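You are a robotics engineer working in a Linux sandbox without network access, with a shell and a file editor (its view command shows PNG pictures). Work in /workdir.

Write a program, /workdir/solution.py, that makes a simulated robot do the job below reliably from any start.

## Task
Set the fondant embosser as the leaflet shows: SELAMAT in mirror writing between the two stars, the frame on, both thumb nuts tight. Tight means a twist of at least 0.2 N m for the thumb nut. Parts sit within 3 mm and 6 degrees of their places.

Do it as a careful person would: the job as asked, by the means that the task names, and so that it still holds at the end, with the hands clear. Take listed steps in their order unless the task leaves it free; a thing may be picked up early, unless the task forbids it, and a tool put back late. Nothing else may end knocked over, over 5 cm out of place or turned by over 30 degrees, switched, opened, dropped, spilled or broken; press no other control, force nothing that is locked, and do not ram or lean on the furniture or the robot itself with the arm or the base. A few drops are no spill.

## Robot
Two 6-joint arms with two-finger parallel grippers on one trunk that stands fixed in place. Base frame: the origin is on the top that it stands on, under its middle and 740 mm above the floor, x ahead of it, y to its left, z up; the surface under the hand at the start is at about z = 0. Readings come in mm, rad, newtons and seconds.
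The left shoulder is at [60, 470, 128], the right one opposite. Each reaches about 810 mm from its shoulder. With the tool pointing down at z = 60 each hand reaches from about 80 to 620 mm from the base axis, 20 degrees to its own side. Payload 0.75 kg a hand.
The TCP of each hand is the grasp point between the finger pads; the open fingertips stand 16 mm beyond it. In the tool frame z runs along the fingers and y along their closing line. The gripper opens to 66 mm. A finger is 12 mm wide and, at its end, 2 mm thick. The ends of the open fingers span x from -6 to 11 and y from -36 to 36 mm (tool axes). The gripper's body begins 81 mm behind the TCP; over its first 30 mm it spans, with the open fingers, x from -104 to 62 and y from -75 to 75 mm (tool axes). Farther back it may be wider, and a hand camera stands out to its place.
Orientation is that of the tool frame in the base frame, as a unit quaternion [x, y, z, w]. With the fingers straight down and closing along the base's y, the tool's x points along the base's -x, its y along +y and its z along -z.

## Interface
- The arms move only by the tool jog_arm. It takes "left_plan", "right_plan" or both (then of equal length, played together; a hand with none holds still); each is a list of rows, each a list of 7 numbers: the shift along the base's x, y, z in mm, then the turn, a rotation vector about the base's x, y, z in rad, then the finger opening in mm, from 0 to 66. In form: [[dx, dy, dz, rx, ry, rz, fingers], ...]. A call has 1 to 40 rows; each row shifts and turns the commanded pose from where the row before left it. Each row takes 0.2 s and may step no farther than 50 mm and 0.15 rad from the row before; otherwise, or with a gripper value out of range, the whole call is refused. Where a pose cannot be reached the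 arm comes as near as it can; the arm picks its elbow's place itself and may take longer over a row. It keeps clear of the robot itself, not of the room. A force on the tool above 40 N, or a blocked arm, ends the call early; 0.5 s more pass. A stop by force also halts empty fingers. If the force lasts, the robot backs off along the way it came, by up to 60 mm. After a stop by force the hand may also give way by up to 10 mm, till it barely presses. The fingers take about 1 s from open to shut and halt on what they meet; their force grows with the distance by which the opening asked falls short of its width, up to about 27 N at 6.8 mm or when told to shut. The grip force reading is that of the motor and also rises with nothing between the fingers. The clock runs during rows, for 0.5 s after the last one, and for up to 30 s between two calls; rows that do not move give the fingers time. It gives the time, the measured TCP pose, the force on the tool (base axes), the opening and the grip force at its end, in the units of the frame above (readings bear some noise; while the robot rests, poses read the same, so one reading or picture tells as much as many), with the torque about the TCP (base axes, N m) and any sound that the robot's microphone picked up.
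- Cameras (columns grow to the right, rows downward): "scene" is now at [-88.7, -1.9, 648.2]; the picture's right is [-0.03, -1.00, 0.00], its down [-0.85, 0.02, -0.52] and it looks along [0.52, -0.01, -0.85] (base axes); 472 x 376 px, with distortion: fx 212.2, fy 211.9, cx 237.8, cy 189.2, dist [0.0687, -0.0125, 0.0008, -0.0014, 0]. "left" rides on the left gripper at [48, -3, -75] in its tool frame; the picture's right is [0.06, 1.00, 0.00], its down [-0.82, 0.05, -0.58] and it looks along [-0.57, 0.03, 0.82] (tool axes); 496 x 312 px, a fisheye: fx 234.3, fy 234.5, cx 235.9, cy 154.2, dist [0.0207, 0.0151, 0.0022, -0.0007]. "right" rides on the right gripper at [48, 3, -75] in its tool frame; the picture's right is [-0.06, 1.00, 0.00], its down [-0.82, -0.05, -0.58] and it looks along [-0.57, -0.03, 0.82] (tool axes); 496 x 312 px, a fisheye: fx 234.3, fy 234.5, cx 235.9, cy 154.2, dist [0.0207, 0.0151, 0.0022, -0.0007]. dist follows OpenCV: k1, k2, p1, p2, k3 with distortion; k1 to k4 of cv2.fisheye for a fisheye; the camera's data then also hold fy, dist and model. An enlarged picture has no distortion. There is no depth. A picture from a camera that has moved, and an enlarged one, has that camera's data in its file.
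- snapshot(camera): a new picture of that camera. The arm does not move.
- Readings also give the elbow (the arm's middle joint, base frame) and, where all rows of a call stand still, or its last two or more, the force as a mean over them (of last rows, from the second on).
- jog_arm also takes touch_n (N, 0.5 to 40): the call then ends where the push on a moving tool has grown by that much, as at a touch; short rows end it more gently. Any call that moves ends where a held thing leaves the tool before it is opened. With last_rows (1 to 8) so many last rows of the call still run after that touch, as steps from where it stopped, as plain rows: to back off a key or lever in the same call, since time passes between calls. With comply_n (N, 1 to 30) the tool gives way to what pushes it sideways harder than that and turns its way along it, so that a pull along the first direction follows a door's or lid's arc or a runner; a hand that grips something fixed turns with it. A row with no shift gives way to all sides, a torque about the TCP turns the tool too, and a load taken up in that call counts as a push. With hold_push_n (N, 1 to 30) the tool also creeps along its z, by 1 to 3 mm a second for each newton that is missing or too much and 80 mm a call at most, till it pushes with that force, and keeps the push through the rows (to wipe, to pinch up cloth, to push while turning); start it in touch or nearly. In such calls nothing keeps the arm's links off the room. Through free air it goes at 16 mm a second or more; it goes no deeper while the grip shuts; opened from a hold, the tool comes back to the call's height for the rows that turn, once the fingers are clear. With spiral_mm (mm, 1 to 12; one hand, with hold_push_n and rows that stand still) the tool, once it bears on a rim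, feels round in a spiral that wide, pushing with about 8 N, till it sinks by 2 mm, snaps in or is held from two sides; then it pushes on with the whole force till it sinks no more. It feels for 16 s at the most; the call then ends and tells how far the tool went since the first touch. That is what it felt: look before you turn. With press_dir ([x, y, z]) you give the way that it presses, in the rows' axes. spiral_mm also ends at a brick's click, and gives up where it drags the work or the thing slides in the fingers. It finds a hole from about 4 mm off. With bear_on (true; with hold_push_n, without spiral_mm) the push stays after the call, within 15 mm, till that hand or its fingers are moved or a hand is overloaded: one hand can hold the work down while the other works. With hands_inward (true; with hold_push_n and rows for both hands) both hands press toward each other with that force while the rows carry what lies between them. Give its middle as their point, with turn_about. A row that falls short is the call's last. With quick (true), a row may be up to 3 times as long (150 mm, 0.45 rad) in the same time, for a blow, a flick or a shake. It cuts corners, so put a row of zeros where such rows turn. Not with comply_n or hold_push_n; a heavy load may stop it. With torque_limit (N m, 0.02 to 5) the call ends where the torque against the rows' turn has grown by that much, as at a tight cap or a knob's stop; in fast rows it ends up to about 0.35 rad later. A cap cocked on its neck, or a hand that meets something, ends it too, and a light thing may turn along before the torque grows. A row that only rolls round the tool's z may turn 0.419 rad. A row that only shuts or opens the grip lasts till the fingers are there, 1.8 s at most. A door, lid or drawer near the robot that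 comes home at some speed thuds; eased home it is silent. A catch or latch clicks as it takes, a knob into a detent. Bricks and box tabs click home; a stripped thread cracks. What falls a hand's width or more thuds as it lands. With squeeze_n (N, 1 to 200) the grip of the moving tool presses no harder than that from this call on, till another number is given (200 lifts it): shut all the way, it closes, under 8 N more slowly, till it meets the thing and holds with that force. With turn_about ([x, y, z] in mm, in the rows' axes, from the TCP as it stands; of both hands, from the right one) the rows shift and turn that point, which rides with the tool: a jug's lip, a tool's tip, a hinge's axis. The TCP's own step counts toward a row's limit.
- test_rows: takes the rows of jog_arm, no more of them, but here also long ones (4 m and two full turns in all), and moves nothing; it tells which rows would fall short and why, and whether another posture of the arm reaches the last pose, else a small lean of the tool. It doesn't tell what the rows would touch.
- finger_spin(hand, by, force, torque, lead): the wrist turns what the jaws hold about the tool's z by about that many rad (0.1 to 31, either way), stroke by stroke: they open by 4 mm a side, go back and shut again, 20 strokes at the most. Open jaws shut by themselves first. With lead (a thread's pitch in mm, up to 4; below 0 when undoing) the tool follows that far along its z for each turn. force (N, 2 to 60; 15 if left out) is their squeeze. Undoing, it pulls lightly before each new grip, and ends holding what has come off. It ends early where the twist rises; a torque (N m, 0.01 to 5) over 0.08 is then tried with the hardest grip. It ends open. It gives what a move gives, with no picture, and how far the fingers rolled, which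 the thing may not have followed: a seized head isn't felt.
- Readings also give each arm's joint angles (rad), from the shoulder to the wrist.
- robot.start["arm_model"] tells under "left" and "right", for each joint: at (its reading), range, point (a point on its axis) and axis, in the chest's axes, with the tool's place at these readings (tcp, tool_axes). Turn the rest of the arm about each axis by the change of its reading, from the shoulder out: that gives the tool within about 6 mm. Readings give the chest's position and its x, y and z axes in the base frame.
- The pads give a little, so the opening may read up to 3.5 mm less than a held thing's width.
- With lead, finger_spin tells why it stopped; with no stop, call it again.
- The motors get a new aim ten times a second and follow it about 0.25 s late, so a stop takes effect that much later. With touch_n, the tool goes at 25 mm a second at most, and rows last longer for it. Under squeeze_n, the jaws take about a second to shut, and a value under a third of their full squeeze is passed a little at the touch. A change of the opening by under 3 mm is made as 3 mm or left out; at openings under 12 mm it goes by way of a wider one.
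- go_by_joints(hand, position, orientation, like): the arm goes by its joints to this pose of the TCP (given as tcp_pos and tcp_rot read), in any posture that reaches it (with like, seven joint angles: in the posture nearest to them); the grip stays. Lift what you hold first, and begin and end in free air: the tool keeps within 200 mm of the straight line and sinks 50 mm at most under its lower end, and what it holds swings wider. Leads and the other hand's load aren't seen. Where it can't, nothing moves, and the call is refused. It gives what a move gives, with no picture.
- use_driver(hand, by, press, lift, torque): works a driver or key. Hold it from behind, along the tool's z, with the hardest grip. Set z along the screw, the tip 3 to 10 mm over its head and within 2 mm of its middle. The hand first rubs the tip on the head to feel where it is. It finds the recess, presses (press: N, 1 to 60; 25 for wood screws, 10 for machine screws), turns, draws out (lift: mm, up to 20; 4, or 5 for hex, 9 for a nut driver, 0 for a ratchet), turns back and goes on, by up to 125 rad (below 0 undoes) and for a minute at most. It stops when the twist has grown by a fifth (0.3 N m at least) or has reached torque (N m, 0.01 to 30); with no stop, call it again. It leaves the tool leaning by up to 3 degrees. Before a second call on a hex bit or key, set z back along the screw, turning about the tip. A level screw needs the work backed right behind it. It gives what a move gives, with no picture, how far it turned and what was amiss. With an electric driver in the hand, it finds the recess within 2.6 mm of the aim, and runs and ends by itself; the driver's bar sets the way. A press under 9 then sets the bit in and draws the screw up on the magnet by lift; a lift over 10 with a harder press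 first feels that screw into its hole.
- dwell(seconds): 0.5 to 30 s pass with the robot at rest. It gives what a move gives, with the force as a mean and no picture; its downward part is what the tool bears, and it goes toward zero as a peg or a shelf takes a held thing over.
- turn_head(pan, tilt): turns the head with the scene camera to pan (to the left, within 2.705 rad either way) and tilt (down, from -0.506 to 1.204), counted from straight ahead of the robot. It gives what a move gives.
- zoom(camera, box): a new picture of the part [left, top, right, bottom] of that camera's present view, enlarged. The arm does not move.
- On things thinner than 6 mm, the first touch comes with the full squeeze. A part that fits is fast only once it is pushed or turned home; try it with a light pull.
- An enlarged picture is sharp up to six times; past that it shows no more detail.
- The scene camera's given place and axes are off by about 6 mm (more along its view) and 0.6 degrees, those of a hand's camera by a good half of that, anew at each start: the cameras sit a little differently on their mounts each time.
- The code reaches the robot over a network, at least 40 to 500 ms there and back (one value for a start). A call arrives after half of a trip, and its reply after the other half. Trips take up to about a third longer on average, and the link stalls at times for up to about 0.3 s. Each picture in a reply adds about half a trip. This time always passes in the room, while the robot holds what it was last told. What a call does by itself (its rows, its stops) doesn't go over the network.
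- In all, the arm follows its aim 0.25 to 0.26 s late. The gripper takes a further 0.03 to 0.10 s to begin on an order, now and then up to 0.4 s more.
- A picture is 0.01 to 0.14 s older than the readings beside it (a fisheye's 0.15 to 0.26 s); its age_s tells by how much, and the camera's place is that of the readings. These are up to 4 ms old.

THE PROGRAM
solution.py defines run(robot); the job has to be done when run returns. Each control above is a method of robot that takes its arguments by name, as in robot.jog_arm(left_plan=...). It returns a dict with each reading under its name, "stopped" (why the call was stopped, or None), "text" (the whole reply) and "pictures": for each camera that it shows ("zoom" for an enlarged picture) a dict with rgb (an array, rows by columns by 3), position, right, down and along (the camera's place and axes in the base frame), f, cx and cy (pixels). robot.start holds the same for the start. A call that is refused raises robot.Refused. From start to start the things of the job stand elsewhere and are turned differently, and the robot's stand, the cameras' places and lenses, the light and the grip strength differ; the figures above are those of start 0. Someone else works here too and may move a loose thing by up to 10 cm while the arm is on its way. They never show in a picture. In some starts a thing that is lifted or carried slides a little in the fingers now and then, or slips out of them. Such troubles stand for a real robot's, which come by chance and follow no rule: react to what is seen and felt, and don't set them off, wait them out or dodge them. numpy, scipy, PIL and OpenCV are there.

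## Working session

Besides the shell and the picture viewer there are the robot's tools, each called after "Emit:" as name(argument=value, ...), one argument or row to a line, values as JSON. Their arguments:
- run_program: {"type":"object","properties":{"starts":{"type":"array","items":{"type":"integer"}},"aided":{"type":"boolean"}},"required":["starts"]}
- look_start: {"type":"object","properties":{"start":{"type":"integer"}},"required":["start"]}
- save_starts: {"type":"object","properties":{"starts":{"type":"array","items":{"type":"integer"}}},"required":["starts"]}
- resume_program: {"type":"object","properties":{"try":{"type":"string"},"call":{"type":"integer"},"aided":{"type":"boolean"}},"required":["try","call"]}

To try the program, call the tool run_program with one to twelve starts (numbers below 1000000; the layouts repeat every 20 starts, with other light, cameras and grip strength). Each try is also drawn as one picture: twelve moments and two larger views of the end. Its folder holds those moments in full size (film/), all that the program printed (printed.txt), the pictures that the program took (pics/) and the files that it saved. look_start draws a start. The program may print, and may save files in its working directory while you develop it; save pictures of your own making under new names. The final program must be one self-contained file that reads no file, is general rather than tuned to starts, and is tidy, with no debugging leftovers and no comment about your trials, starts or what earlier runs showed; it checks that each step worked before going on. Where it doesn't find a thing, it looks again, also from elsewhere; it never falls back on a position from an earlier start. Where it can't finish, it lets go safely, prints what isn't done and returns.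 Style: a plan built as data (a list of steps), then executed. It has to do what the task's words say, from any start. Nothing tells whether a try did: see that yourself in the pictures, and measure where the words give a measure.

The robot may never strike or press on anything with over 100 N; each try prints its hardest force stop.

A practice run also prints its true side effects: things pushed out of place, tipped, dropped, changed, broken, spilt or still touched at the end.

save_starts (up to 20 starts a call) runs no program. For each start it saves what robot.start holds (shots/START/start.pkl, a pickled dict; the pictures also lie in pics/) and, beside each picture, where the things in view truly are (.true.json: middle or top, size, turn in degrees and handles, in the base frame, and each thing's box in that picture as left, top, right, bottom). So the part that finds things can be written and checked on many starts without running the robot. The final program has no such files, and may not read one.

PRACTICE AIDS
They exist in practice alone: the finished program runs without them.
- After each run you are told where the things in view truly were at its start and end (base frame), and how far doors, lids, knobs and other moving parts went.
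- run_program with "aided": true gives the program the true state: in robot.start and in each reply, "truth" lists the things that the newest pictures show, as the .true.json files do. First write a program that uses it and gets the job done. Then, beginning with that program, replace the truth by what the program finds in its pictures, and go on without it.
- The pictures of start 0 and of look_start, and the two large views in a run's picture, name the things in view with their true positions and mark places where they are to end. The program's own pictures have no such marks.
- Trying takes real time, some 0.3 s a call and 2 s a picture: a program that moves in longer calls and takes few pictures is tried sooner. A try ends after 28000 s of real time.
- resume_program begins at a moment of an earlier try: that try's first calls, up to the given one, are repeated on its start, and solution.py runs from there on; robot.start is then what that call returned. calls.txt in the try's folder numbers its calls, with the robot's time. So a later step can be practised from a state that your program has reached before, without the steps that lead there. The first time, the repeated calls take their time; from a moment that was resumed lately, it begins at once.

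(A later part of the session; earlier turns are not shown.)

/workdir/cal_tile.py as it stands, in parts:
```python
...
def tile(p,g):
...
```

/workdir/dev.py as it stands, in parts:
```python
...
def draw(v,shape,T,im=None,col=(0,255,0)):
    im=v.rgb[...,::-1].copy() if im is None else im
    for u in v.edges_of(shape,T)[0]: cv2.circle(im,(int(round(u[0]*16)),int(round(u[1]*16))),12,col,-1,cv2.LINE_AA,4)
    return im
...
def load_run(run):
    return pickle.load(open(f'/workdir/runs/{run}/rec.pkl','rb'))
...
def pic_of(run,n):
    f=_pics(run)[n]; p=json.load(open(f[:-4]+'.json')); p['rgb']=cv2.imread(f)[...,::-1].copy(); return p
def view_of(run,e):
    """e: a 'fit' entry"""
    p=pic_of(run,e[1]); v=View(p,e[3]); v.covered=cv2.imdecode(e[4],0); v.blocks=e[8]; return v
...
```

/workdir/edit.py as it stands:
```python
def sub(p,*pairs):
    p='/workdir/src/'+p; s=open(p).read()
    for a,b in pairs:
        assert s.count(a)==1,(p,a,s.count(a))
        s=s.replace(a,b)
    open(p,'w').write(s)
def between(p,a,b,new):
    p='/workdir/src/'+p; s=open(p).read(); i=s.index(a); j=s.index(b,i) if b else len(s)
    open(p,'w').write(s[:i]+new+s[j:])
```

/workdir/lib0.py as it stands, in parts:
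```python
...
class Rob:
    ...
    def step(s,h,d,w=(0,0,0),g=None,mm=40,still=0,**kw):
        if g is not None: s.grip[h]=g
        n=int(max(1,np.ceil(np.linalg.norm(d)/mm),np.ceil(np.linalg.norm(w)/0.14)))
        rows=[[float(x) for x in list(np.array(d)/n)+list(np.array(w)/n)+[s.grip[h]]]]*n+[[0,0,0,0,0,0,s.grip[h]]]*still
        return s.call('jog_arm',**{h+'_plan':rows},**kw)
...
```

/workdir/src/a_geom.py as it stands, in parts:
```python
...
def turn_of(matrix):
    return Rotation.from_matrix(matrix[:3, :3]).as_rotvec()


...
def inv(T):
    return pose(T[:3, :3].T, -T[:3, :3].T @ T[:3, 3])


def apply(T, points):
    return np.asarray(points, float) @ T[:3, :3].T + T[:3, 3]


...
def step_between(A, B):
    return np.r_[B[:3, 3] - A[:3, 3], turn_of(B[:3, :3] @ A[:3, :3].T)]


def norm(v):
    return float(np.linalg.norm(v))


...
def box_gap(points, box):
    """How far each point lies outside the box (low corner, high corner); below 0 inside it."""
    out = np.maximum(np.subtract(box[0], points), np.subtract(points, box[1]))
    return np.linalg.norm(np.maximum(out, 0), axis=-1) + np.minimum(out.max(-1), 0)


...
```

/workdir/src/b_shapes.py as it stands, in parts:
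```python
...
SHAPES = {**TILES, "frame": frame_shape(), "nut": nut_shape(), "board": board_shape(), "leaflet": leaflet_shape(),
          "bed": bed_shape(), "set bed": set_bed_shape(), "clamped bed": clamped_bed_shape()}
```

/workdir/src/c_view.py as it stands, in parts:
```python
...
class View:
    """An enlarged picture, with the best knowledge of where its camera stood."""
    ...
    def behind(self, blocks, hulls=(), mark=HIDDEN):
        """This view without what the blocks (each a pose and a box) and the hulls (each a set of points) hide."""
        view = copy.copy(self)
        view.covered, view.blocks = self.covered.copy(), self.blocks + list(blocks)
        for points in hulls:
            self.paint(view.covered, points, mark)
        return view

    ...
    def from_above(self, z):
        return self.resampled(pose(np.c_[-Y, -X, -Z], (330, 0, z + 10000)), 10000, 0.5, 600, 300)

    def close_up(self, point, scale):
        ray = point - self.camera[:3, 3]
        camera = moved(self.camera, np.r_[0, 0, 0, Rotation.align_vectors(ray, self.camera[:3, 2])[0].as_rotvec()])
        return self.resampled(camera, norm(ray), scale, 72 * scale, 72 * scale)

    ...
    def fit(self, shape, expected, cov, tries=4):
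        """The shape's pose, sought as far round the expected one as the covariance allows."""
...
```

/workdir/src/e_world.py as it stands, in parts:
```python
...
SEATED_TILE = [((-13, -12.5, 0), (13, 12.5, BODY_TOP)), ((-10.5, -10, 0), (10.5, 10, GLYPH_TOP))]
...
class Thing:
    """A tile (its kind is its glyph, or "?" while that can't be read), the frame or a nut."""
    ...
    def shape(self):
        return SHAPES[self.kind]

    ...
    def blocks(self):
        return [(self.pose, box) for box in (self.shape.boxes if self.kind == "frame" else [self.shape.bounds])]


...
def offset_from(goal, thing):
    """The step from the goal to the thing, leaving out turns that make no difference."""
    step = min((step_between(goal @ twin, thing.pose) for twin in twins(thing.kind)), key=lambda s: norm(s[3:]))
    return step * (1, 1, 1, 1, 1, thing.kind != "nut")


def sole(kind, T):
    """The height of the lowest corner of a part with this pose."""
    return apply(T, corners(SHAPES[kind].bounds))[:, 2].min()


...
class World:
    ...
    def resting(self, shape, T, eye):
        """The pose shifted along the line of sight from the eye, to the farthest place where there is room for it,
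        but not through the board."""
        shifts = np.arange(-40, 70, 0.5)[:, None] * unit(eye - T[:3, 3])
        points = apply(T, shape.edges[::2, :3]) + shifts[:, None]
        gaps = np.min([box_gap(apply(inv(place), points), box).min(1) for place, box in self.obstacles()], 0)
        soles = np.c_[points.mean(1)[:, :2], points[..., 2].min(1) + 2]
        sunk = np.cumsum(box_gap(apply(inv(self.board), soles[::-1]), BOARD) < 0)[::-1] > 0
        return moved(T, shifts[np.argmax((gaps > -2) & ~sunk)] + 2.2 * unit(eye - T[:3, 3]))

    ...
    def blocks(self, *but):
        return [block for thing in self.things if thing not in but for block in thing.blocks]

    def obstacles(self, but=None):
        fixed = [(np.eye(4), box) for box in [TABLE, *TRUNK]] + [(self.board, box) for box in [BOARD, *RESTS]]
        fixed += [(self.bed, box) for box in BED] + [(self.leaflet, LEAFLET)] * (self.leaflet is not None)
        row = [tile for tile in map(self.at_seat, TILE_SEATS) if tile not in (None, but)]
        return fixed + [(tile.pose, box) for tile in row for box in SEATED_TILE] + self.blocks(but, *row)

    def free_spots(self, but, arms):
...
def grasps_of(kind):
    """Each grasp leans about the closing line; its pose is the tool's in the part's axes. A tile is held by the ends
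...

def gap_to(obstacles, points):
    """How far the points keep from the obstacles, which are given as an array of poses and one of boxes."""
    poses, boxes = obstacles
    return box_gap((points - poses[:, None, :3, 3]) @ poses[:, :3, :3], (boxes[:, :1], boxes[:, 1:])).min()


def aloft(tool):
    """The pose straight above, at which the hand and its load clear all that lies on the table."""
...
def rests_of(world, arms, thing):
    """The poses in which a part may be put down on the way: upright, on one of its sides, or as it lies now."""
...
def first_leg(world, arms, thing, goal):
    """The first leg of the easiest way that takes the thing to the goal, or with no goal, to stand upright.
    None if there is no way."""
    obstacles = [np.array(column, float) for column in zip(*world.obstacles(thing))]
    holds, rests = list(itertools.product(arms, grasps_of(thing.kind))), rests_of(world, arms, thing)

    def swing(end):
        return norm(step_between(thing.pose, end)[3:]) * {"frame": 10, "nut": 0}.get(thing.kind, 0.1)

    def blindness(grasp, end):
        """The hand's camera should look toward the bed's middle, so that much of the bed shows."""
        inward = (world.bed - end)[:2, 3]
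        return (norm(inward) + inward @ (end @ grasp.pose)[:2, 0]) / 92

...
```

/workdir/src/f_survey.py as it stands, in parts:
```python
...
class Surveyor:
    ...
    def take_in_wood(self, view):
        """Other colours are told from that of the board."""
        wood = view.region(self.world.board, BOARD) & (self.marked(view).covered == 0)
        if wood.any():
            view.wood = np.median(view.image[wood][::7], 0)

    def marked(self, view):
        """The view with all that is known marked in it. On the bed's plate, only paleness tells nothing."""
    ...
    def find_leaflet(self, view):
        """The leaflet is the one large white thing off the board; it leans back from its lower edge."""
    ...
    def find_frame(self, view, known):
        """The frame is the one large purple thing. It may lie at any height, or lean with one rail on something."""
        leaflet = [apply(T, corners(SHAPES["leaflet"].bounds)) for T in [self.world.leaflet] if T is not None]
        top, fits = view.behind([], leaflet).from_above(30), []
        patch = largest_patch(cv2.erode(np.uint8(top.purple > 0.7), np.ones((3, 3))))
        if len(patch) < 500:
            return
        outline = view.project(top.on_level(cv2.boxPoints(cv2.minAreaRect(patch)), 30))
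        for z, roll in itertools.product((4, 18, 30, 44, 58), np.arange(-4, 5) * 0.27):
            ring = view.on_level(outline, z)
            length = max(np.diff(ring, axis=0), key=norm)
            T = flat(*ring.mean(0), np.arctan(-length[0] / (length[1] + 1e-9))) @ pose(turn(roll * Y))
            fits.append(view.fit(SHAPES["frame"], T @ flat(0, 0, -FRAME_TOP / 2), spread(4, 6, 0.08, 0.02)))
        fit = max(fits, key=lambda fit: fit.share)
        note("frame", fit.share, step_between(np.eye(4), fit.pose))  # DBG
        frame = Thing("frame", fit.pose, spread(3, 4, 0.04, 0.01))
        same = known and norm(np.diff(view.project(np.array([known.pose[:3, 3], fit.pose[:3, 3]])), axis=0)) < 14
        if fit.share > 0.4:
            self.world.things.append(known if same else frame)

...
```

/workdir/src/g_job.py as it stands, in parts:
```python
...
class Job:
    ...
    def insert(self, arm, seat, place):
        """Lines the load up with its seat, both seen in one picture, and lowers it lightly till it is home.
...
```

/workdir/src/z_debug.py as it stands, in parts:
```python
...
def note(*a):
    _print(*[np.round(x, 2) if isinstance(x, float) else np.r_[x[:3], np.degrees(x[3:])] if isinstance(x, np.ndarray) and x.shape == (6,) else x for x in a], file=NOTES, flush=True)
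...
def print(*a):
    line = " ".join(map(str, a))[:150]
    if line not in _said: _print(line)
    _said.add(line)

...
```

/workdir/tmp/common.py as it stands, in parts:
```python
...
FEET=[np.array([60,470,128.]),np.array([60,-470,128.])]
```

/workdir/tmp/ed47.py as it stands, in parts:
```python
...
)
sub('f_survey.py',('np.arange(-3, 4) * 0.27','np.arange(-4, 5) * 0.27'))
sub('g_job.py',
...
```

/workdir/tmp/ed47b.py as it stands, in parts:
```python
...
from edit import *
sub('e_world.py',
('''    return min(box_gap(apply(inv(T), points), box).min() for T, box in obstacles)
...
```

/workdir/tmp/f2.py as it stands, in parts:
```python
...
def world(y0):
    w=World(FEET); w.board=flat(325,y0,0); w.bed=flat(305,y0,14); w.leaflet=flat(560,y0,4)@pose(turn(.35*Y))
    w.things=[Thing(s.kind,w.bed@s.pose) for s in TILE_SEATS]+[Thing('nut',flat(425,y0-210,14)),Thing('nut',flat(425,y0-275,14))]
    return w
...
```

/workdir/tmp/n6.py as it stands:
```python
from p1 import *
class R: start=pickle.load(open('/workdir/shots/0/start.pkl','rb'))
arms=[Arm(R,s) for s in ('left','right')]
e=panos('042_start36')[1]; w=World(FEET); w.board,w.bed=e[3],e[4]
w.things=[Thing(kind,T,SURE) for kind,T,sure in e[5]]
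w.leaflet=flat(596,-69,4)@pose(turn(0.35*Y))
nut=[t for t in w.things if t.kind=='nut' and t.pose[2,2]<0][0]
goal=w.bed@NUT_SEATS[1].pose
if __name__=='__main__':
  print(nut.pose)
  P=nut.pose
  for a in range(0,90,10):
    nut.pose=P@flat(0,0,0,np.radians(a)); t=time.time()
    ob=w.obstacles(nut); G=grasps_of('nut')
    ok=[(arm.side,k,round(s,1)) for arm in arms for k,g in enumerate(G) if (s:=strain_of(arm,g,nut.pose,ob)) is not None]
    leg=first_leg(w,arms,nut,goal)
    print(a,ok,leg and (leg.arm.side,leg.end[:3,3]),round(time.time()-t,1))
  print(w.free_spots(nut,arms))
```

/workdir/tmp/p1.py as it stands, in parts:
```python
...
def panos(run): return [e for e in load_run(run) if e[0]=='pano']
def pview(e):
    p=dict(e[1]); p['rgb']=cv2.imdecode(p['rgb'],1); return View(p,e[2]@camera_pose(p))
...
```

```bash
cd /workdir/runs; for s in 203 204 206; do echo == $s; n=$(grep -n TESTDROP 047_start$s/notes.txt | tail -1 | cut -d: -f1); tail -n +$n 047_start$s/notes.txt | awk '/TROUBLE/{f=1} f' | grep -v "^  seat\|CALL\|STEP" | cut -c1-170 | head -30; done; echo == 207; tail -n 150 047_start207/notes.txt | grep -v "^  seat\|CALL" | cut -c1-150 | awk 'NR<=30'
```

```text
== 203
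TROUBLE the bed is not where it was 
bed 0.66 [310.41 -24.43  13.92   0.04  -0.06  -0.14]
frame 0.84 [331.44 -22.61  25.5    0.2   56.57   0.06]
  peak nut 0.6 [[ 440. -214.   26.]]
  found nut 1.43 ('nut', 0, 1.43, 0)
  peak nut 0.6 [[ 430. -302.   26.]]
  found nut 1.43 ('nut', 0, 1.43, 0)
  see frame 395 0.59 [-3.16  0.91  2.46  0.15 -2.54 -0.05]
  see frame 396 0.65 [-6.1  -0.22 -0.83 -0.35  0.38 -0.01]
  bed 396 0.53 [ 0.59  0.06  0.81 -0.09  0.09 -0.06]
TROUBLE no hand can bring the part 
bed 0.66 [310.41 -24.44  13.93   0.04  -0.06  -0.14]
frame 0.84 [331.35 -22.61  25.64   0.19  56.56   0.04]
  peak nut 0.6 [[ 440. -214.   26.]]
  found nut 1.42 ('nut', 0, 1.42, 0)
  peak nut 0.6 [[ 430. -302.   26.]]
  found nut 1.42 ('nut', 0, 1.42, 0)
  see frame 415 0.72 [-3.09 -1.16  0.53 -0.34 -3.28 -0.02]
  see frame 416 0.68 [-6.17 -0.13 -0.88 -0.27  0.5  -0.05]
  bed 416 0.51 [ 0.57  0.34  0.5  -0.08  0.12 -0.04]
TROUBLE no hand can bring the part 
bed 0.66 [310.41 -24.44  13.9    0.05  -0.05  -0.14]
frame 0.85 [331.49 -22.54  25.43   0.21  56.56   0.07]
  peak nut 0.6 [[ 440. -214.   26.]]
  found nut 1.43 ('nut', 0, 1.43, 0)
  peak nut 0.6 [[ 430. -302.   26.]]
  found nut 1.43 ('nut', 0, 1.43, 0)
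  see frame 435 0.66 [-2.98 -1.05  0.07 -0.3  -3.64 -0.04]
  see frame 436 0.63 [-0.05 -0.05 -0.2  -0.05 -0.21 -0.02]
  bed 436 0.58 [ 0.4   0.18  1.1  -0.15 -0.04 -0.05]
== 204
TROUBLE the part is not where it was 
bed 0.76 [302.12 -25.59  14.25  -0.05   0.01  -0.25]
frame 0.74 [301.68 -25.85  32.38  -0.33  -0.17  -0.41]
  peak nut 0.6 [[ 422. -302.   26.]]
  found nut 1.42 ('nut', 1, 1.42, 0)
  peak nut 0.34 [[246.  28.  26.]]
  found nut 0.82 ('nut', 0, 0.64, 0) ('nut', 90, 0.81, 0) ('nut', 180, 0.7, 0) ('nut', 16, 0.94, 0)
leg nut left True [252.19  23.48  16.74] tilt 15.74 [302.73 112.81  39.  ] lean 0.0 27
  see nut 595 0.47 [ 2.62  2.11  2.49  0.47 -2.6   1.14]
  peak nut 0.34 [[246.  28.  26.]]
  found nut 1.01 ('nut', 0, 0.96, 0) ('nut', 90, 0.81, 0) ('nut', 180, 0.76, 0) ('nut', 28, 1.13, 0)
  peak nut 0.14 [[248.  44.  26.]]
  found nut 0.81 ('nut', 0, 0.81, 0) ('nut', 90, 0.62, 0) ('nut', 180, 0.47, 0) ('nut', 56, 0.76, 0)
  peak nut 0.13 [[248.  12.  26.]]
  found nut 0.97 ('nut', 0, 0.95, 0) ('nut', 90, 0.69, 0) ('nut', 180, 0.56, 0) ('nut', 28, 1.09, 0)
  peak nut 0.12 [[388.  90.  26.]]
  found nut -0.01 ('nut', 1, -0.08, 0) ('nut', 90, -0.05, 0) ('nut', 180, -0.14, 0) ('nut', 150, 0.11, 0)
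TROUBLE the part is not where it was 
bed 0.76 [302.12 -25.59  14.26  -0.05   0.01  -0.25]
frame 0.73 [301.67 -25.85  32.42  -0.31  -0.19  -0.4 ]
  peak nut 0.6 [[ 422. -302.   26.]]
  found nut 1.41 ('nut', 0, 1.41, 0)
  peak nut 0.35 [[246.  28.  26.]]
  found nut 0.77 ('nut', 0, 0.7, 0) ('nut', 90, 0.79, 0) ('nut', 180, 0.73, 0) ('nut', 41, 0.89, 0)
leg nut left True [260.39  25.2   23.71] tilt 41.42 [302.73 112.81  39.  ] lean 0.0 27
  see nut 618 0.49 [ -21.47    6.5    17.38  -82.75  112.94 -107.68]
  peak nut 0.46 [[250.  28.  26.]]
  found nut 1.01 ('nut', 0, 1.01, 0) ('nut', 90, 0.91, 0) ('nut', 180, 0.8, 0) ('nut', 13, 1.0, 0)
  peak nut 0.28 [[252.  44.  26.]]
  found nut 1.02 ('nut', 0, 1.0, 0) ('nut', 90, 1.08, 0) ('nut', 180, 0.83, 0) ('nut', 61, 0.98, 0)
== 206
TROUBLE the part is not where it was 
bed 0.75 [305.75 -32.43  14.09  -0.12   0.03  -0.19]
frame 0.74 [305.46 -32.48  32.21  -0.42  -0.4   -0.29]
  peak nut 0.6 [[ 426. -310.   26.]]
  found nut 1.41 ('nut', 1, 1.41, 0)
  peak nut 0.44 [[246.  18.  26.]]
  found nut 0.94 ('nut', 0, 0.87, 0) ('nut', 90, 0.93, 0) ('nut', 179, 0.84, 0) ('nut', 36, 1.06, 0)
leg nut left False [249.23  24.23  18.68] tilt 35.62 [220.   0.  14.] lean 25.0 27
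  see nut 627 0.51 [ 1.86  0.02  1.55 -1.64  1.43  1.32]
  peak nut 0.43 [[248. -52.  26.]]
  found nut 0.91 ('nut', 0, 0.91, 0) ('nut', 90, 0.9, 0) ('nut', 180, 0.74, 0) ('nut', 14, 0.98, 0)
  peak nut 0.41 [[246. -68.  26.]]
  found nut 0.91 ('nut', 0, 0.91, 0) ('nut', 90, 0.93, 0) ('nut', 180, 0.85, 0) ('nut', 28, 0.99, 0)
  peak nut 0.39 [[246. -94.  26.]]
  found nut 0.78 ('nut', 0, 0.78, 0) ('nut', 90, 0.82, 0) ('nut', 180, 0.73, 0) ('nut', 77, 0.87, 0)
  peak nut 0.38 [[250. -36.  26.]]
  found nut 0.92 ('nut', 0, 0.92, 0) ('nut', 90, 0.91, 0) ('nut', 180, 0.77, 0) ('nut', 25, 0.95, 0)
TROUBLE the part is not where it was 
bed 0.75 [305.74 -32.42  14.1   -0.12   0.03  -0.18]
frame 0.73 [305.47 -32.49  32.19  -0.42  -0.41  -0.3 ]
  peak nut 0.6 [[ 426. -310.   26.]]
  found nut 1.42 ('nut', 1, 1.42, 0)
  peak nut 0.44 [[246.  18.  26.]]
  found nut 0.9 ('nut', 0, 0.88, 0) ('nut', 90, 0.93, 0) ('nut', 179, 0.87, 0) ('nut', 35, 1.02, 0)
leg nut right False [249.07  24.24  18.78] tilt 35.24 [220.   0.  14.] lean 25.0 27
  see nut 650 0.51 [ 4.95  2.21 -0.17 -1.91  0.72 -0.03]
  peak nut 0.53 [[250.  22.  26.]]
  found nut 0.96 ('nut', 0, 0.96, 0) ('nut', 90, 1.0, 0) ('nut', 180, 0.91, 0) ('nut', 58, 1.07, 0)
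  peak nut 0.31 [[252.   6.  26.]]
  found nut 1.01 ('nut', 0, 1.01, 0) ('nut', 90, 1.06, 0) ('nut', 179, 0.94, 0) ('nut', 43, 1.08, 0)
== 207
  settle 1 0.75 [-0.41  0.39 -0.73  0.07  0.14  0.24]
  roll 2.69 [ 317.45 -153.85   60.89] 25.3 27.4 0.08 [([305.0, -173.0, 49.0], -95.0)]
  roll -2.69 [ 319.86 -153.51   81.72] 39.0 0.1 0.03 [([305.0, -173.0, 49.0], -95.0)]
  see nut 1010 0.79 [-0.24 -0.   -0.78 -0.04  0.1   0.  ]
  NUT [ 317.27 -154.35   39.91] [ -2.59  -0.84 -20.81  -1.88   1.8   -0.  ]
  settle 1 0.45 [ 0.26  0.29  0.43  0.39 -0.13  0.29]
STOPPED 1015 jog_arm stopped in row 5 (right hand): the torque grew by the amount asked; the commanded pose is now the measured one
  roll -2.06 [ 316.65 -153.87   60.08] 25.3 27.4 -0.15 [([305.0, -173.0, 49.0], -121.0)]
  roll -2.21 [ 316.54 -154.01   59.98] 39.4 0.0 -0.01 [([305.0, -173.0, 49.0], -121.0)]
  see nut 1019 0.77 [ 0.03 -0.32 -0.46 -0.06 -0.07  0.  ]
  NUT [ 317.29 -154.68   39.44] [-2.53 -0.36  0.47  0.18 -0.46  0.  ]
  settle 4 1.17 [ 0.12  0.8   0.43  0.98 -0.62 -0.22]
  roll -2.16 [ 314.1  -153.97   60.04] 25.9 26.5 0.13 [([305.0, -173.0, 49.0], -121.0)]
  roll -2.12 [ 313.79 -153.78   60.04] 25.6 27.6 0.14 [([305.0, -173.0, 49.0], -122.0)]
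  roll -2.08 [ 313.49 -153.39   60.03] 25.6 27.0 0.08 [([305.0, -173.0, 49.0], -122.0)]
  roll -2.04 [ 313.2  -153.21   60.03] 25.3 26.9 0.11 [([305.0, -173.0, 49.0], -122.0)]
  roll -2.0 [ 312.99 -153.02   60.03] 25.3 26.9 0.17 [([305.0, -173.0, 49.0], -122.0)]
  roll -1.96 [ 313.19 -152.73   60.15] 25.3 27.7 0.18 [([305.0, -173.0, 49.0], -124.0)]
  roll -1.92 [ 313.2  -152.55   60.15] 25.3 27.4 0.19 [([305.0, -173.0, 49.0], -126.0)]
  roll -1.88 [ 313.3  -152.37   60.16] 25.3 26.9 0.2 [([305.0, -173.0, 49.0], -127.0)]
  roll -1.84 [ 313.5  -152.29   60.16] 25.3 27.3 0.21 [([305.0, -173.0, 49.0], -129.0)]
  roll -1.8 [ 313.2  -152.3    60.16] 25.3 26.9 0.29 [([305.0, -173.0, 49.0], -130.0)]
  roll -1.76 [ 312.69 -152.11   60.26] 25.3 26.3 0.29 [([304.0, -173.0, 49.0], -131.0)]
  roll -1.72 [ 312.78 -151.91   60.26] 25.3 27.0 0.28 [([304.0, -173.0, 49.0], -133.0)]
  roll -1.68 [ 311.69 -151.83   60.64] 25.3 27.2 0.27 [([303.0, -173.0, 49.0], -135.0)]
  roll -1.64 [ 311.77 -151.74   60.64] 25.6 27.0 0.35 [([303.0, -173.0, 49.0], -136.0)]
  roll -1.79 [ 313.49 -153.81   60.92] 39.4 0.2 -0.01 [([303.0, -173.0, 49.0], -136.0)]
  see nut 1043 0.77 [-1.81 -0.23  0.08  0.1  -0.02 -0.  ]
  NUT [ 315.48 -154.91   39.52] [-0.88  0.51 -0.4   1.24 -0.19 -0.  ]
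  settle 4 0.85 [-0.01 -0.28 -0.2   0.91 -0.6  -0.31]
```

```bash
cd /workdir/runs; awk '/survey the finished/{f=1} f' 047_start207/notes.txt | grep -v "CALL" | cut -c1-150 | head -30; grep "^frame\|tips" 047_start207/notes.txt | cut -c1-100; cd ../tmp; cat p1.py | head -30; cat > q1.py <<'EOF'
from p1 import *
ims=[]
for run,n in (('047_start204',595),('047_start204',618),('047_start206',627),('047_start206',650)):
    e=[e for e in load_run(run) if e[0]=='fit' and e[1]==n][0]; v=view_of(run,e); ims.append(draw(v,SHAPES['nut'],e[7][0]))
    print([ (t['centre'],t['tilt']) for c in load_run(run) if c[0]=='call' and c[1]==n for t in c[4].get('truth',[]) if 'nut' in t['name']])
cv2.imwrite('a.png',np.hstack([cv2.resize(i,(400,400*i.shape[0]//i.shape[1]))[:380] for i in ims]) if len({i.shape for i in ims})==1 else np.hstack([cv2.resize(i,(400,400)) for i in ims]))
EOF
python3 q1.py
```

```text
STEP survey the finished embosser 1058 2148.3
bed 0.75 [316.18 -16.61  14.04   0.03  -0.13  -0.51]
frame 0.72 [321.57 -21.06 -13.79   0.06  58.74  -0.63]
  seat nut True 0.79 [  0.49  -0.04  -0.1   -0.45   0.01 -60.11]
  seat nut True 0.78 [-0.    0.23 -0.52  1.1   0.18 60.25]
  seat * True 0.68 [   0.22    0.35   -0.02    0.25   -0.02 -179.99]
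  seat T True 0.66 [-0.12  0.46  0.38  0.65 -0.17  0.99]
  seat A True 0.72 [-0.11  0.6   0.01  0.71 -0.46 -0.03]
  seat M True 0.73 [-0.44 -1.09  0.39 -1.87 -0.12 -0.03]
  seat A True 0.74 [-0.16 -0.13  0.28 -0.31 -0.41 -0.42]
  seat L True 0.65 [-0.39 -0.72  0.19 -0.02 -0.43 -0.62]
  seat E True 0.71 [-0.37 -0.24  0.25 -0.35 -0.28 -0.03]
  seat S True 0.65 [-0.24  1.05  0.24  0.7  -0.28  0.34]
  seat * True 0.72 [   0.05    0.16   -0.01    0.92    0.16 -179.7 ]
STEP seat the frame 1078 2154.9
  see frame 1080 0.0 [0. 0. 0. 0. 0. 0.]
TROUBLE the part is not where it was 
STEP free_hands both hands 1080 2174.1
STEP survey the parts 1081 2180.2
bed 0.62 [316.49 -16.62  13.9    0.04  -0.07  -0.61]
frame 0.73 [320.31 -24.23 -11.72  -0.    58.77  -0.67]
  seat nut True 0.79 [  0.33   0.07  -0.68  -0.44  -0.01 -60.11]
  seat nut True 0.79 [-0.03  0.21 -0.58  1.1   0.18 60.25]
  seat * True 0.69 [  -0.1     0.36   -0.23    0.3    -0.05 -179.93]
  seat T True 0.66 [-0.4   0.47  0.2   0.64 -0.2   1.02]
  seat A True 0.76 [-0.35  0.61 -0.16  0.7  -0.5   0.02]
  seat M True 0.73 [-0.69 -1.08  0.23 -1.87 -0.14  0.02]
  seat A True 0.73 [-0.37 -0.12  0.15 -0.3  -0.43 -0.41]
  seat L True 0.66 [-0.58 -0.73  0.07 -0.03 -0.47 -0.59]
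  seat E True 0.7 [-0.5  -0.24  0.16 -0.34 -0.32 -0.  ]
frame 0.84 [436.6  -16.18  25.65   0.12  -0.29   0.02]
tips left 0.86 [ 0.19 -0.63 -1.35 -0.01  0.03  0.01]
frame 0.81 [433.92 -12.89  26.17   0.06  -2.4   -0.18]
tips right 0.67 [-1.29  3.49  1.52  0.01  0.12 -0.34]
tips right 0.7 [ 2.7  -1.98  2.59 -0.01  0.01 -0.12]
tips right 0.65 [ 1.28 -3.64  1.53 -0.01 -0.08 -0.16]
tips right 0.65 [ 2.15  2.54  3.1   0.01 -0.09  0.14]
TROUBLE the camera doesn't show the fingertips 
frame 0.84 [436.6  -16.18  25.65   0.11  -0.29   0.02]
tips right 0.67 [-1.2   3.56  1.44  0.01  0.03 -0.05]
tips right 0.86 [ 7.36 -0.82 -7.39 -0.08 -0.02  0.21]
frame 0.67 [ 440.88 -136.36   47.34   -0.1    42.52   -0.02]
frame 0.82 [440.26 -16.74  23.68   0.56 -11.39  -0.1 ]
frame 0.84 [436.59 -16.17  25.67   0.11  -0.29   0.02]
frame 0.84 [317.   -22.37  55.65  -0.09  -0.5   -0.31]
frame 0.83 [363.63 -14.36  24.38   0.01  21.01  -0.08]
frame 0.71 [315.41 -15.87  32.81  -0.22  -0.15  -0.2 ]
frame 0.74 [316.41 -15.91  31.96  -0.36  -0.25  -0.35]
frame 0.73 [316.2  -15.95  32.27  -0.24  -0.2   -0.3 ]
frame 0.72 [316.41 -16.12  32.25  -0.46  -0.25  -0.15]
frame 0.72 [316.31 -16.14  32.39  -0.38  -0.14  -0.1 ]
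frame 0.72 [321.57 -21.06 -13.79   0.06  58.74  -0.63]
frame 0.73 [320.31 -24.23 -11.72  -0.    58.77  -0.67]
frame 0.72 [321.55 -21.06 -13.75   0.2   58.73  -0.42]
frame 0.76 [320.18 -24.2  -11.51  -0.05  58.79  -0.77]
frame 0.72 [321.22 -21.18 -13.2    0.09  58.73  -0.56]
frame 0.71 [314.99 -16.51  32.37  -0.29   0.    -0.59]
from common import *
def panos(run): return [e for e in load_run(run) if e[0]=='pano']
def pview(e):
    p=dict(e[1]); p['rgb']=cv2.imdecode(p['rgb'],1); return View(p,e[2]@camera_pose(p))
if __name__=='__main__':
    ims=[]
    for run in sys.argv[1:]:
        e=panos(run)[0]; v=pview(e); im=v.rgb[...,::-1].copy()
        for b in TRUNK:
            for u in v.project(corners((b[0],np.minimum(b[1],300)))): cv2.circle(im,tuple(np.int32(u).tolist()),5,(0,0,255),-1)
        ims.append(cv2.resize(im,(1500,int(1500*im.shape[0]/im.shape[1]))))
    cv2.imwrite('a.png',np.vstack(ims))
[([255.0, 19.0, 30.0], 127), ([425.0, -310.0, 24.0], 0)]
[([255.0, 19.0, 30.0], 127), ([425.0, -310.0, 24.0], 0)]
[([249.0, 17.0, 26.0], 59), ([425.0, -310.0, 24.0], 0)]
[([249.0, 17.0, 26.0], 59), ([425.0, -310.0, 24.0], 0)]
```

View /workdir/tmp/a.png

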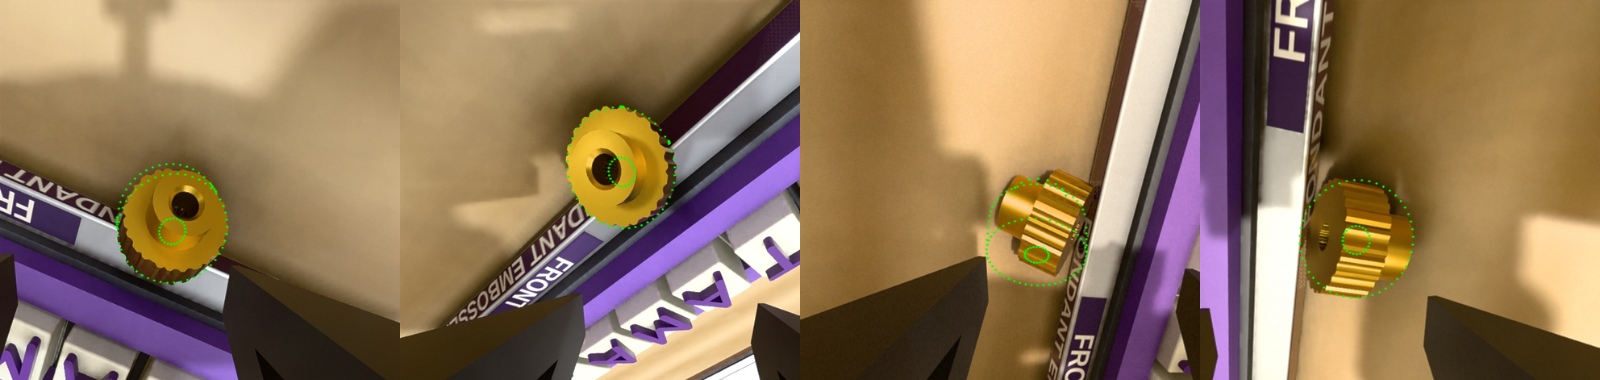

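```bash
cd /workdir/tmp; cat n7.py | head -40; grep -h "^tips" ../runs/04*/notes.txt | awk '{print $3}' | sort -n | uniq -c | tr '\n' ';'; cat > q2.py <<'EOF'
from p1 import *
dev.note=lambda *a:None
def hand_world(e):
    w=World(FEET); w.board,w.bed,w.leaflet=e[4:7]; w.things=[Thing(k,T) for k,T in e[7]]; return w
def hand_view(run,e):
    v=View(pic_of(run,e[1]),e[2]); v.covered=cv2.imdecode(e[3],0); return v
if __name__=='__main__':
  rows=[]
  for run in ('047_start204','047_start206'):
    for e in [e for e in load_run(run) if e[0]=='handview' and e[1]>100][:2]:
        v=hand_view(run,e); w=hand_world(e); S=Surveyor(None,w); S.take_in_wood(v); m=S.marked(v)
        t=[t for t in e[8] if 'nut' in t['name']][0]; c=np.array(t['centre'])+np.r_[w.bed[:2,3]-(305,-35),0]
        f=m.close_up(c,2); rows.append(np.vstack([f.rgb[...,::-1],np.dstack([np.uint8(f.amber*255)]*3)]))
    e=panos(run)[-1]; v=pview(e); S.take_in_wood(v); f=S.marked(v).close_up(c,2); rows.append(np.vstack([f.rgb[...,::-1],np.dstack([np.uint8(f.amber*255)]*3)]))
  cv2.imwrite('a.png',cv2.resize(np.hstack(rows),None,fx=1.7,fy=1.7))
EOF
python3 q2.py
```

```text
from n6 import *
kind=sys.argv[1]; rng=np.random.default_rng(1)
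if kind!='nut':
    w.things=[t for t in w.things if t.kind in('*','T','frame')][:3]
    for t in w.things:
        if t.kind=='frame': t.pose=w.board@flat(100,0,24)
    w.things+=[Thing('nut',w.board@flat(100,y,14)) for y in(-210,-275)]
    nut=Thing(kind,np.eye(4)); w.things.append(nut); goal=w.bed@TILE_SEATS[2].pose
for name,R0 in [('flip',turn(np.pi*X)),('side',turn(np.pi/2*X))]+[('end',turn(1.35*Y))]*(kind!='nut'):
    bad=[];n=0;t0=time.time()
    while n<16:
        x,y=rng.uniform(120,520),rng.uniform(-420,250)
        T=flat(x,y,0,rng.uniform(-3.14,3.14))@pose(R0)@flat(0,0,-12)
        pts=apply(T,nut.shape.edges[:,:3])
        nut.pose=raised(T,w.level(x,y)-pts[:,2].min())
        if gap_to(w.obstacles(nut),apply(nut.pose,nut.shape.edges[:,:3]))<-0.1: continue
        n+=1
        if first_leg(w,arms,nut,goal) is None: bad.append((round(x),round(y),round(np.degrees(np.arctan2(T[1,2],T[0,2])))))
    print(kind,name,bad,round((time.time()-t0)/n,1),flush=True)
      1 0.58;      2 0.65;      2 0.67;      1 0.7;      2 0.82;      3 0.83;      4 0.84;     32 0.85;     75 0.86;
```

View /workdir/tmp/a.png

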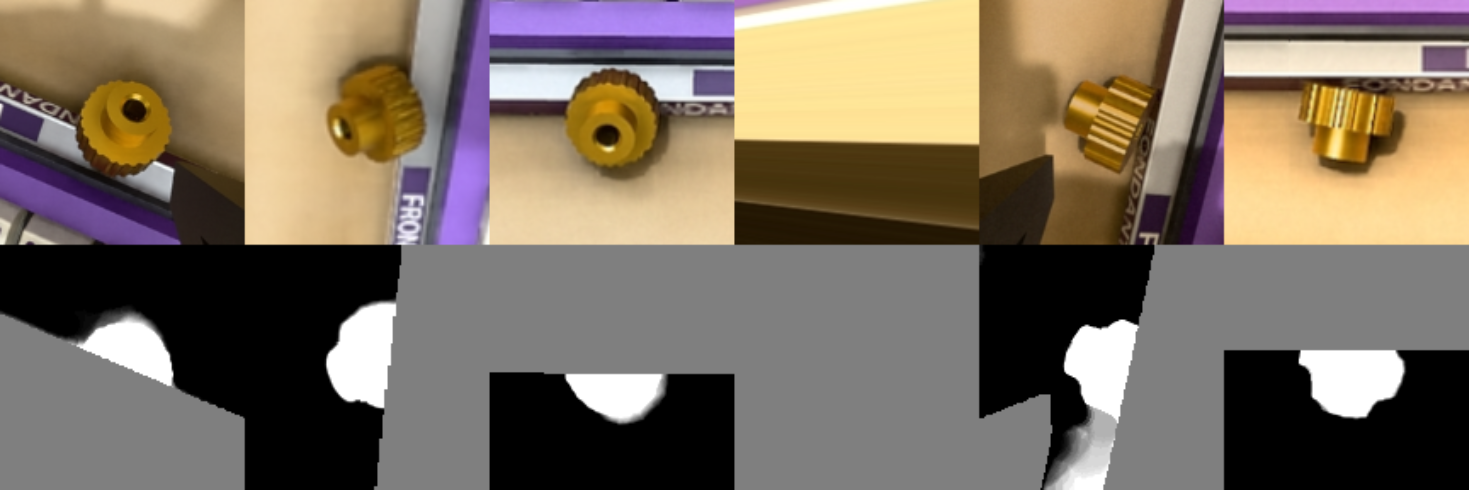

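```bash
cd /workdir/tmp; cat > q3.py <<'EOF'
from p1 import *
dev.note=lambda *a:None
cases=[]
for run in sorted(os.path.basename(d) for d in glob.glob('../runs/047_start*')):
    last=None
    for k,e in enumerate(panos(run)):
        if e[3] is None: continue
        t=[t for t in e[6] if 'frame' in t['name']]
        if not t: 
            continue
        t=t[0]
        if last==t['centre']: continue
        last=t['centre']; cases.append((run,k,t))
        print(run,k,t['centre'],t['tilt'],t['yaw'])
print(t)
EOF
python3 q3.py | tail -50
```

```text
047_start200 1 [425.0, -35.0, 28.0] 0 -90.0
047_start200 2 [375.0, -34.0, 24.0] 14 -90.0
047_start200 3 [363.0, -37.0, 25.0] 16 -90.0
047_start200 4 [374.0, -34.0, 24.0] 14 -90.0
047_start201 1 [425.0, -35.0, 28.0] 0 -90.0
047_start201 2 [363.0, -38.0, 25.0] 16 -90.0
047_start201 3 [378.0, -29.0, 25.0] 14 -92.0
047_start201 4 [366.0, -40.0, 29.0] 2 -90.0
047_start201 5 [305.0, -35.0, 35.0] 0 -90.0
047_start202 1 [425.0, 15.0, 28.0] 0 -90.0
047_start202 2 [305.0, 15.0, 35.0] 0 -90.0
047_start203 1 [425.0, -35.0, 28.0] 0 -90.0
047_start203 2 [327.0, -38.0, 45.0] 38 -90.0
047_start203 3 [328.0, -36.0, 45.0] 38 -90.0
047_start204 1 [425.0, -35.0, 28.0] 0 -90.0
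047_start204 2 [365.0, -35.0, 29.0] 2 -91.0
047_start204 3 [372.0, -35.0, 24.0] 13 -90.0
047_start204 5 [364.0, -35.0, 25.0] 16 -90.0
047_start204 6 [306.0, -36.0, 35.0] 0 -90.0
047_start205 1 [425.0, -35.0, 28.0] 0 -90.0
047_start205 2 [326.0, -36.0, 45.0] 38 -90.0
047_start205 3 [368.0, -30.0, 29.0] 2 -90.0
047_start205 4 [368.0, -35.0, 29.0] 2 -90.0
047_start205 5 [306.0, -35.0, 35.0] 0 -90.0
047_start205 6 [305.0, -35.0, 35.0] 0 -90.0
047_start206 1 [425.0, -35.0, 28.0] 0 -90.0
047_start206 3 [360.0, -35.0, 26.0] 17 -90.0
047_start206 4 [326.0, -35.0, 45.0] 38 -90.0
047_start206 5 [357.0, -36.0, 27.0] 20 -90.0
047_start206 6 [306.0, -36.0, 35.0] 0 -90.0
047_start207 1 [425.0, -35.0, 28.0] 0 -90.0
047_start207 3 [305.0, -41.0, 59.0] 0 -90.0
047_start207 4 [353.0, -33.0, 27.0] 21 -90.0
047_start207 5 [304.0, -35.0, 35.0] 0 -90.0
047_start207 6 [305.0, -35.0, 35.0] 0 -90.0
047_start207 10 [304.0, -36.0, 35.0] 0 -90.0
047_start208 1 [425.0, -35.0, 28.0] 0 -90.0
047_start208 2 [362.0, -38.0, 25.0] 16 -89.0
047_start209 1 [425.0, -35.0, 28.0] 0 -90.0
047_start209 2 [364.0, -40.0, 25.0] 16 -90.0
047_start209 3 [327.0, -35.0, 45.0] 38 -90.0
047_start209 4 [368.0, -31.0, 29.0] 2 -90.0
047_start209 5 [306.0, -35.0, 35.0] 0 -90.0
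047_start209 7 [305.0, -35.0, 35.0] 0 -90.0
047_start210 1 [425.0, -35.0, 28.0] 0 -90.0
047_start210 2 [354.0, -39.0, 27.0] 21 -90.0
047_start211 1 [425.0, -35.0, 28.0] 0 -90.0
047_start211 2 [364.0, -37.0, 25.0] 16 -90.0
047_start211 3 [374.0, -34.0, 24.0] 13 -89.0
{'name': 'clamp frame', 'centre': [374.0, -34.0, 24.0], 'size': [310.0, 52.0, 8.0], 'yaw': -89.0, 'tilt': 13, 'foot_top_z': [14.0, 34.0]}
```

```bash
cd /workdir; cat > tmp/ed48.py <<'EOF'
import sys; sys.path.insert(0,'/workdir')
from edit import *
sub('e_world.py',
('''    return step * (1, 1, 1, 1, 1, thing.kind != "nut")
''','''    return step - np.r_[0, 0, 0, goal[:3, 2]] * (goal[:3, 2] @ step[3:]) * (thing.kind == "nut")
'''),
('''    def obstacles(self, but=None):
''','''    def obstacles(self, but=None):
        """An array of poses and one of boxes."""
'''),
('''        return fixed + [(tile.pose, box) for tile in row for box in SEATED_TILE] + self.blocks(but, *row)
''','''        loose = [(tile.pose, box) for tile in row for box in SEATED_TILE] + self.blocks(but, *row)
        return [np.array(column, float) for column in zip(*fixed, *loose)]
'''),
('''    obstacles = [np.array(column, float) for column in zip(*world.obstacles(thing))]
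    holds, rests = list(itertools.product(arms, grasps_of(thing.kind))), rests_of(world, arms, thing)
''','''    obstacles, rests = world.obstacles(thing), rests_of(world, arms, thing)
    holds = list(itertools.product(arms, grasps_of(thing.kind)))
'''),
('''        gaps = np.min([box_gap(apply(inv(place), points), box).min(1) for place, box in self.obstacles()], 0)
''','''        gaps = np.array(list(map(functools.partial(gap_to, self.obstacles()), points)))
'''),
('''def gap_to(obstacles, points):
    """How far the points keep from the obstacles, which are given as an array of poses and one of boxes."""
    poses, boxes = obstacles
    return box_gap((points - poses[:, None, :3, 3]) @ poses[:, :3, :3], (boxes[:, :1], boxes[:, 1:])).min()


''',''),
('''def sole(kind, T):''','''def gap_to(obstacles, points):
    poses, boxes = obstacles
    return box_gap((points - poses[:, None, :3, 3]) @ poses[:, :3, :3], (boxes[:, :1], boxes[:, 1:])).min()


def sole(kind, T):'''),
)
sub('f_survey.py',
('''        """The frame is the one large purple thing. It may lie at any height, or lean with one rail on something."""
''','''        """The frame is the one large purple thing. It may lie at any height, or lean with one rail on something,
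        but it neither floats nor sinks in."""
        def merit(fit):
            return fit.share - max(3, abs(gap_to(obstacles, apply(fit.pose, SHAPES["frame"].edges[:, :3])))) / 30

'''),
('''        top, fits = view.behind([], leaflet).from_above(30), []''','''        top, obstacles, fits = view.behind([], leaflet).from_above(30), self.world.obstacles(), []'''),
('''        fit = max(fits, key=lambda fit: fit.share)
        note("frame"''','''        fit = max(fits, key=merit)
        self.dbg = [(merit(f) + 0.1, f) for f in fits]  # DBG
        note("frame"'''),
)
EOF
python3 tmp/ed48.py; cd tmp; cat > q3.py <<'EOF'
from p1 import *
dev.note=lambda *a:None
def cases(runs):
  for run in runs:
    last=None
    for k,e in enumerate(panos(run)):
        t=[t for t in e[6] or [] if 'frame' in t['name']]
        if e[3] is None or not t or last==t[0]['centre'] or t[0]['centre'][0]==425: continue
        t=t[0]; last=t['centre']; yield run,k,e,t
if __name__=='__main__':
  for run,k,e,t in cases(sys.argv[1:]):
    v=pview(e); w=World(FEET); w.board,w.bed=e[3],e[4]; S=Surveyor(None,w); S.take_in_wood(v); S.find_leaflet(v); S.find_frame(v,None)
    y0=min((-35,15,-85),key=lambda y:abs(y-w.bed[1,3])); off=np.r_[w.bed[:2,3]-(305,y0),0]
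    d=sorted(S.dbg,key=lambda f:-f[0]); b=d[0]; r=next(f for f in d if norm(step_between(b[1].pose,f[1].pose)*(1,1,1,50,50,50))>7)
    roll=lambda T:np.degrees(turn_of(T)[1])
    print(run,k,t['centre'][0],t['tilt'],*[f"| {m:.2f} {f.share:.2f} {apply(f.pose,4*Z)-off-t['centre']} roll {roll(f.pose):.0f}" for m,f in (b,r)],flush=True)
EOF
ls -d ../runs/047_start* | xargs -n1 basename | xargs -P2 -n6 python3 q3.py | sort
```

```text
047_start200 2 375.0 14 | 0.77 0.77 [-0.14  1.87  1.36] roll -14 | 0.68 0.68 [-6.75  0.46 10.27] roll -12
047_start200 3 363.0 16 | 0.83 0.83 [-0.26  1.97  1.17] roll 16 | 0.64 0.77 [  9.72  -1.05 -12.81] roll 15
047_start200 4 374.0 14 | 0.70 0.70 [-0.73  0.8   2.1 ] roll -15 | 0.65 0.65 [-8.34 -1.04 12.46] roll -13
047_start201 2 363.0 16 | 0.85 0.85 [-1.46 -0.23  1.49] roll 16 | 0.66 0.80 [ 10.31   2.31 -15.06] roll 15
047_start201 3 378.0 14 | 0.80 0.80 [-0.99  0.    1.88] roll -15 | 0.73 0.74 [-9.89 -1.7  13.78] roll -12
047_start201 4 366.0 2 | 0.85 0.85 [-1.29 -0.11  1.46] roll 2 | 0.72 0.72 [-30.73   1.83  19.03] roll 56
047_start201 5 305.0 0 | 0.75 0.75 [-1.31  0.72  2.22] roll -0 | 0.71 0.71 [-8.87 -0.39 14.17] roll 2
047_start202 2 305.0 0 | 0.74 0.74 [-2.09 -0.    2.62] roll -0 | 0.67 0.68 [-11.5    2.78  17.13] roll 2
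047_start203 2 327.0 38 | 0.85 0.85 [-1.26 -0.05  1.36] roll 37 | 0.81 0.81 [ 5.68 -2.9  -8.82] roll 37
047_start203 3 328.0 38 | 0.84 0.84 [-0.65  1.11  0.64] roll 38 | 0.81 0.81 [-15.39   1.57   8.08] roll 57
047_start204 2 365.0 2 | 0.84 0.84 [-1.6  -0.43  2.08] roll 2 | 0.74 0.79 [  9.73  -4.22 -13.56] roll 0
047_start204 3 372.0 13 | 0.69 0.69 [-1.   -0.4   2.15] roll -13 | 0.65 0.65 [-10.52   2.84  15.05] roll -11
047_start204 5 364.0 16 | 0.81 0.81 [-1.02  0.14  1.34] roll 16 | 0.61 0.75 [ 12.1   -3.69 -16.82] roll 14
047_start204 6 306.0 0 | 0.74 0.74 [-1.89  0.74  1.38] roll -0 | 0.70 0.70 [-11.17  -0.55  15.92] roll 2
047_start205 2 326.0 38 | 0.84 0.84 [-0.82  0.42  1.49] roll 37 | 0.82 0.82 [-14.88  -1.78   7.28] roll 56
047_start205 3 368.0 2 | 0.84 0.84 [-1.4  0.5  2.1] roll 2 | 0.73 0.79 [-6.46  2.74  9.01] roll 3
047_start205 4 368.0 2 | 0.84 0.84 [-1.65  0.14  2.22] roll 2 | 0.80 0.80 [  7.42  -3.75 -10.13] roll 1
047_start205 5 306.0 0 | 0.74 0.74 [-2.76  0.49  2.23] roll -0 | 0.71 0.71 [-11.27  -0.75  15.37] roll 2
047_start205 6 305.0 0 | 0.74 0.74 [-1.58 -0.46  2.76] roll -0 | 0.70 0.70 [-10.33  -1.71  16.3 ] roll 2
047_start206 3 360.0 17 | 0.82 0.82 [-1.93  0.6   2.02] roll 17 | 0.67 0.76 [-19.41  -3.8   26.17] roll 19
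047_start206 4 326.0 38 | 0.84 0.84 [-1.02 -0.23  1.62] roll 37 | 0.81 0.81 [-13.97  -2.05   5.94] roll 56
047_start206 5 357.0 20 | 0.84 0.84 [-0.73  0.58  0.47] roll 19 | 0.70 0.77 [-19.94  -4.12  27.15] roll 21
047_start206 6 306.0 0 | 0.74 0.74 [-1.62  0.96  1.21] roll -0 | 0.71 0.71 [-10.83  -0.44  15.39] roll 2
047_start207 10 304.0 0 | 0.71 0.71 [-1.19  1.62  1.21] roll -0 | 0.68 0.68 [-1.36  1.25  5.29] roll -10
047_start207 3 305.0 0 | 0.78 0.78 [  8.45   1.86 -13.2 ] roll -3 | 0.77 0.77 [ 11.14  -6.46 -17.25] roll -3
047_start207 4 353.0 21 | 0.83 0.83 [-1.33  0.8   1.12] roll 21 | 0.73 0.78 [-12.83   4.78  17.16] roll 22
047_start207 5 304.0 0 | 0.70 0.71 [-1.45  0.17  1.81] roll -0 | 0.68 0.68 [-10.77  -1.45  15.9 ] roll 2
047_start207 6 305.0 0 | 0.74 0.74 [-1.82  0.56  0.96] roll -0 | 0.70 0.70 [-10.71  -0.72  14.58] roll 2
047_start208 2 362.0 16 | 0.78 0.78 [-0.87  0.48  1.87] roll 15 | 0.74 0.74 [-18.92   0.62  10.83] roll 56
047_start209 2 364.0 16 | 0.82 0.82 [-2.04  0.08  1.57] roll 16 | 0.74 0.81 [-36.37   2.01  20.36] roll 55
047_start209 3 327.0 38 | 0.85 0.85 [-1.46  0.35  1.45] roll 37 | 0.77 0.81 [-14.38  -1.22   5.51] roll 57
047_start209 4 368.0 2 | 0.85 0.85 [-1.04  0.58  1.11] roll 2 | 0.71 0.71 [-31.42   3.24  19.74] roll 56
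047_start209 5 306.0 0 | 0.73 0.73 [-2.35 -0.5   1.35] roll -0 | 0.69 0.69 [-11.47  -1.5   15.68] roll 2
047_start209 7 305.0 0 | 0.73 0.73 [-1.2  -0.46  1.16] roll -0 | 0.69 0.69 [-10.09  -1.45  15.12] roll 2
047_start210 2 354.0 21 | 0.80 0.80 [-0.78  0.09  1.56] roll 20 | 0.69 0.78 [-21.79   2.72   5.19] roll 55
047_start211 2 364.0 16 | 0.85 0.85 [-1.89 -0.75  0.56] roll 17 | 0.74 0.74 [-27.33   0.78  21.62] roll 57
047_start211 3 374.0 13 | 0.68 0.68 [-1.93  0.38  0.34] roll -12 | 0.63 0.63 [-12.16  -1.61  14.92] roll -10
```

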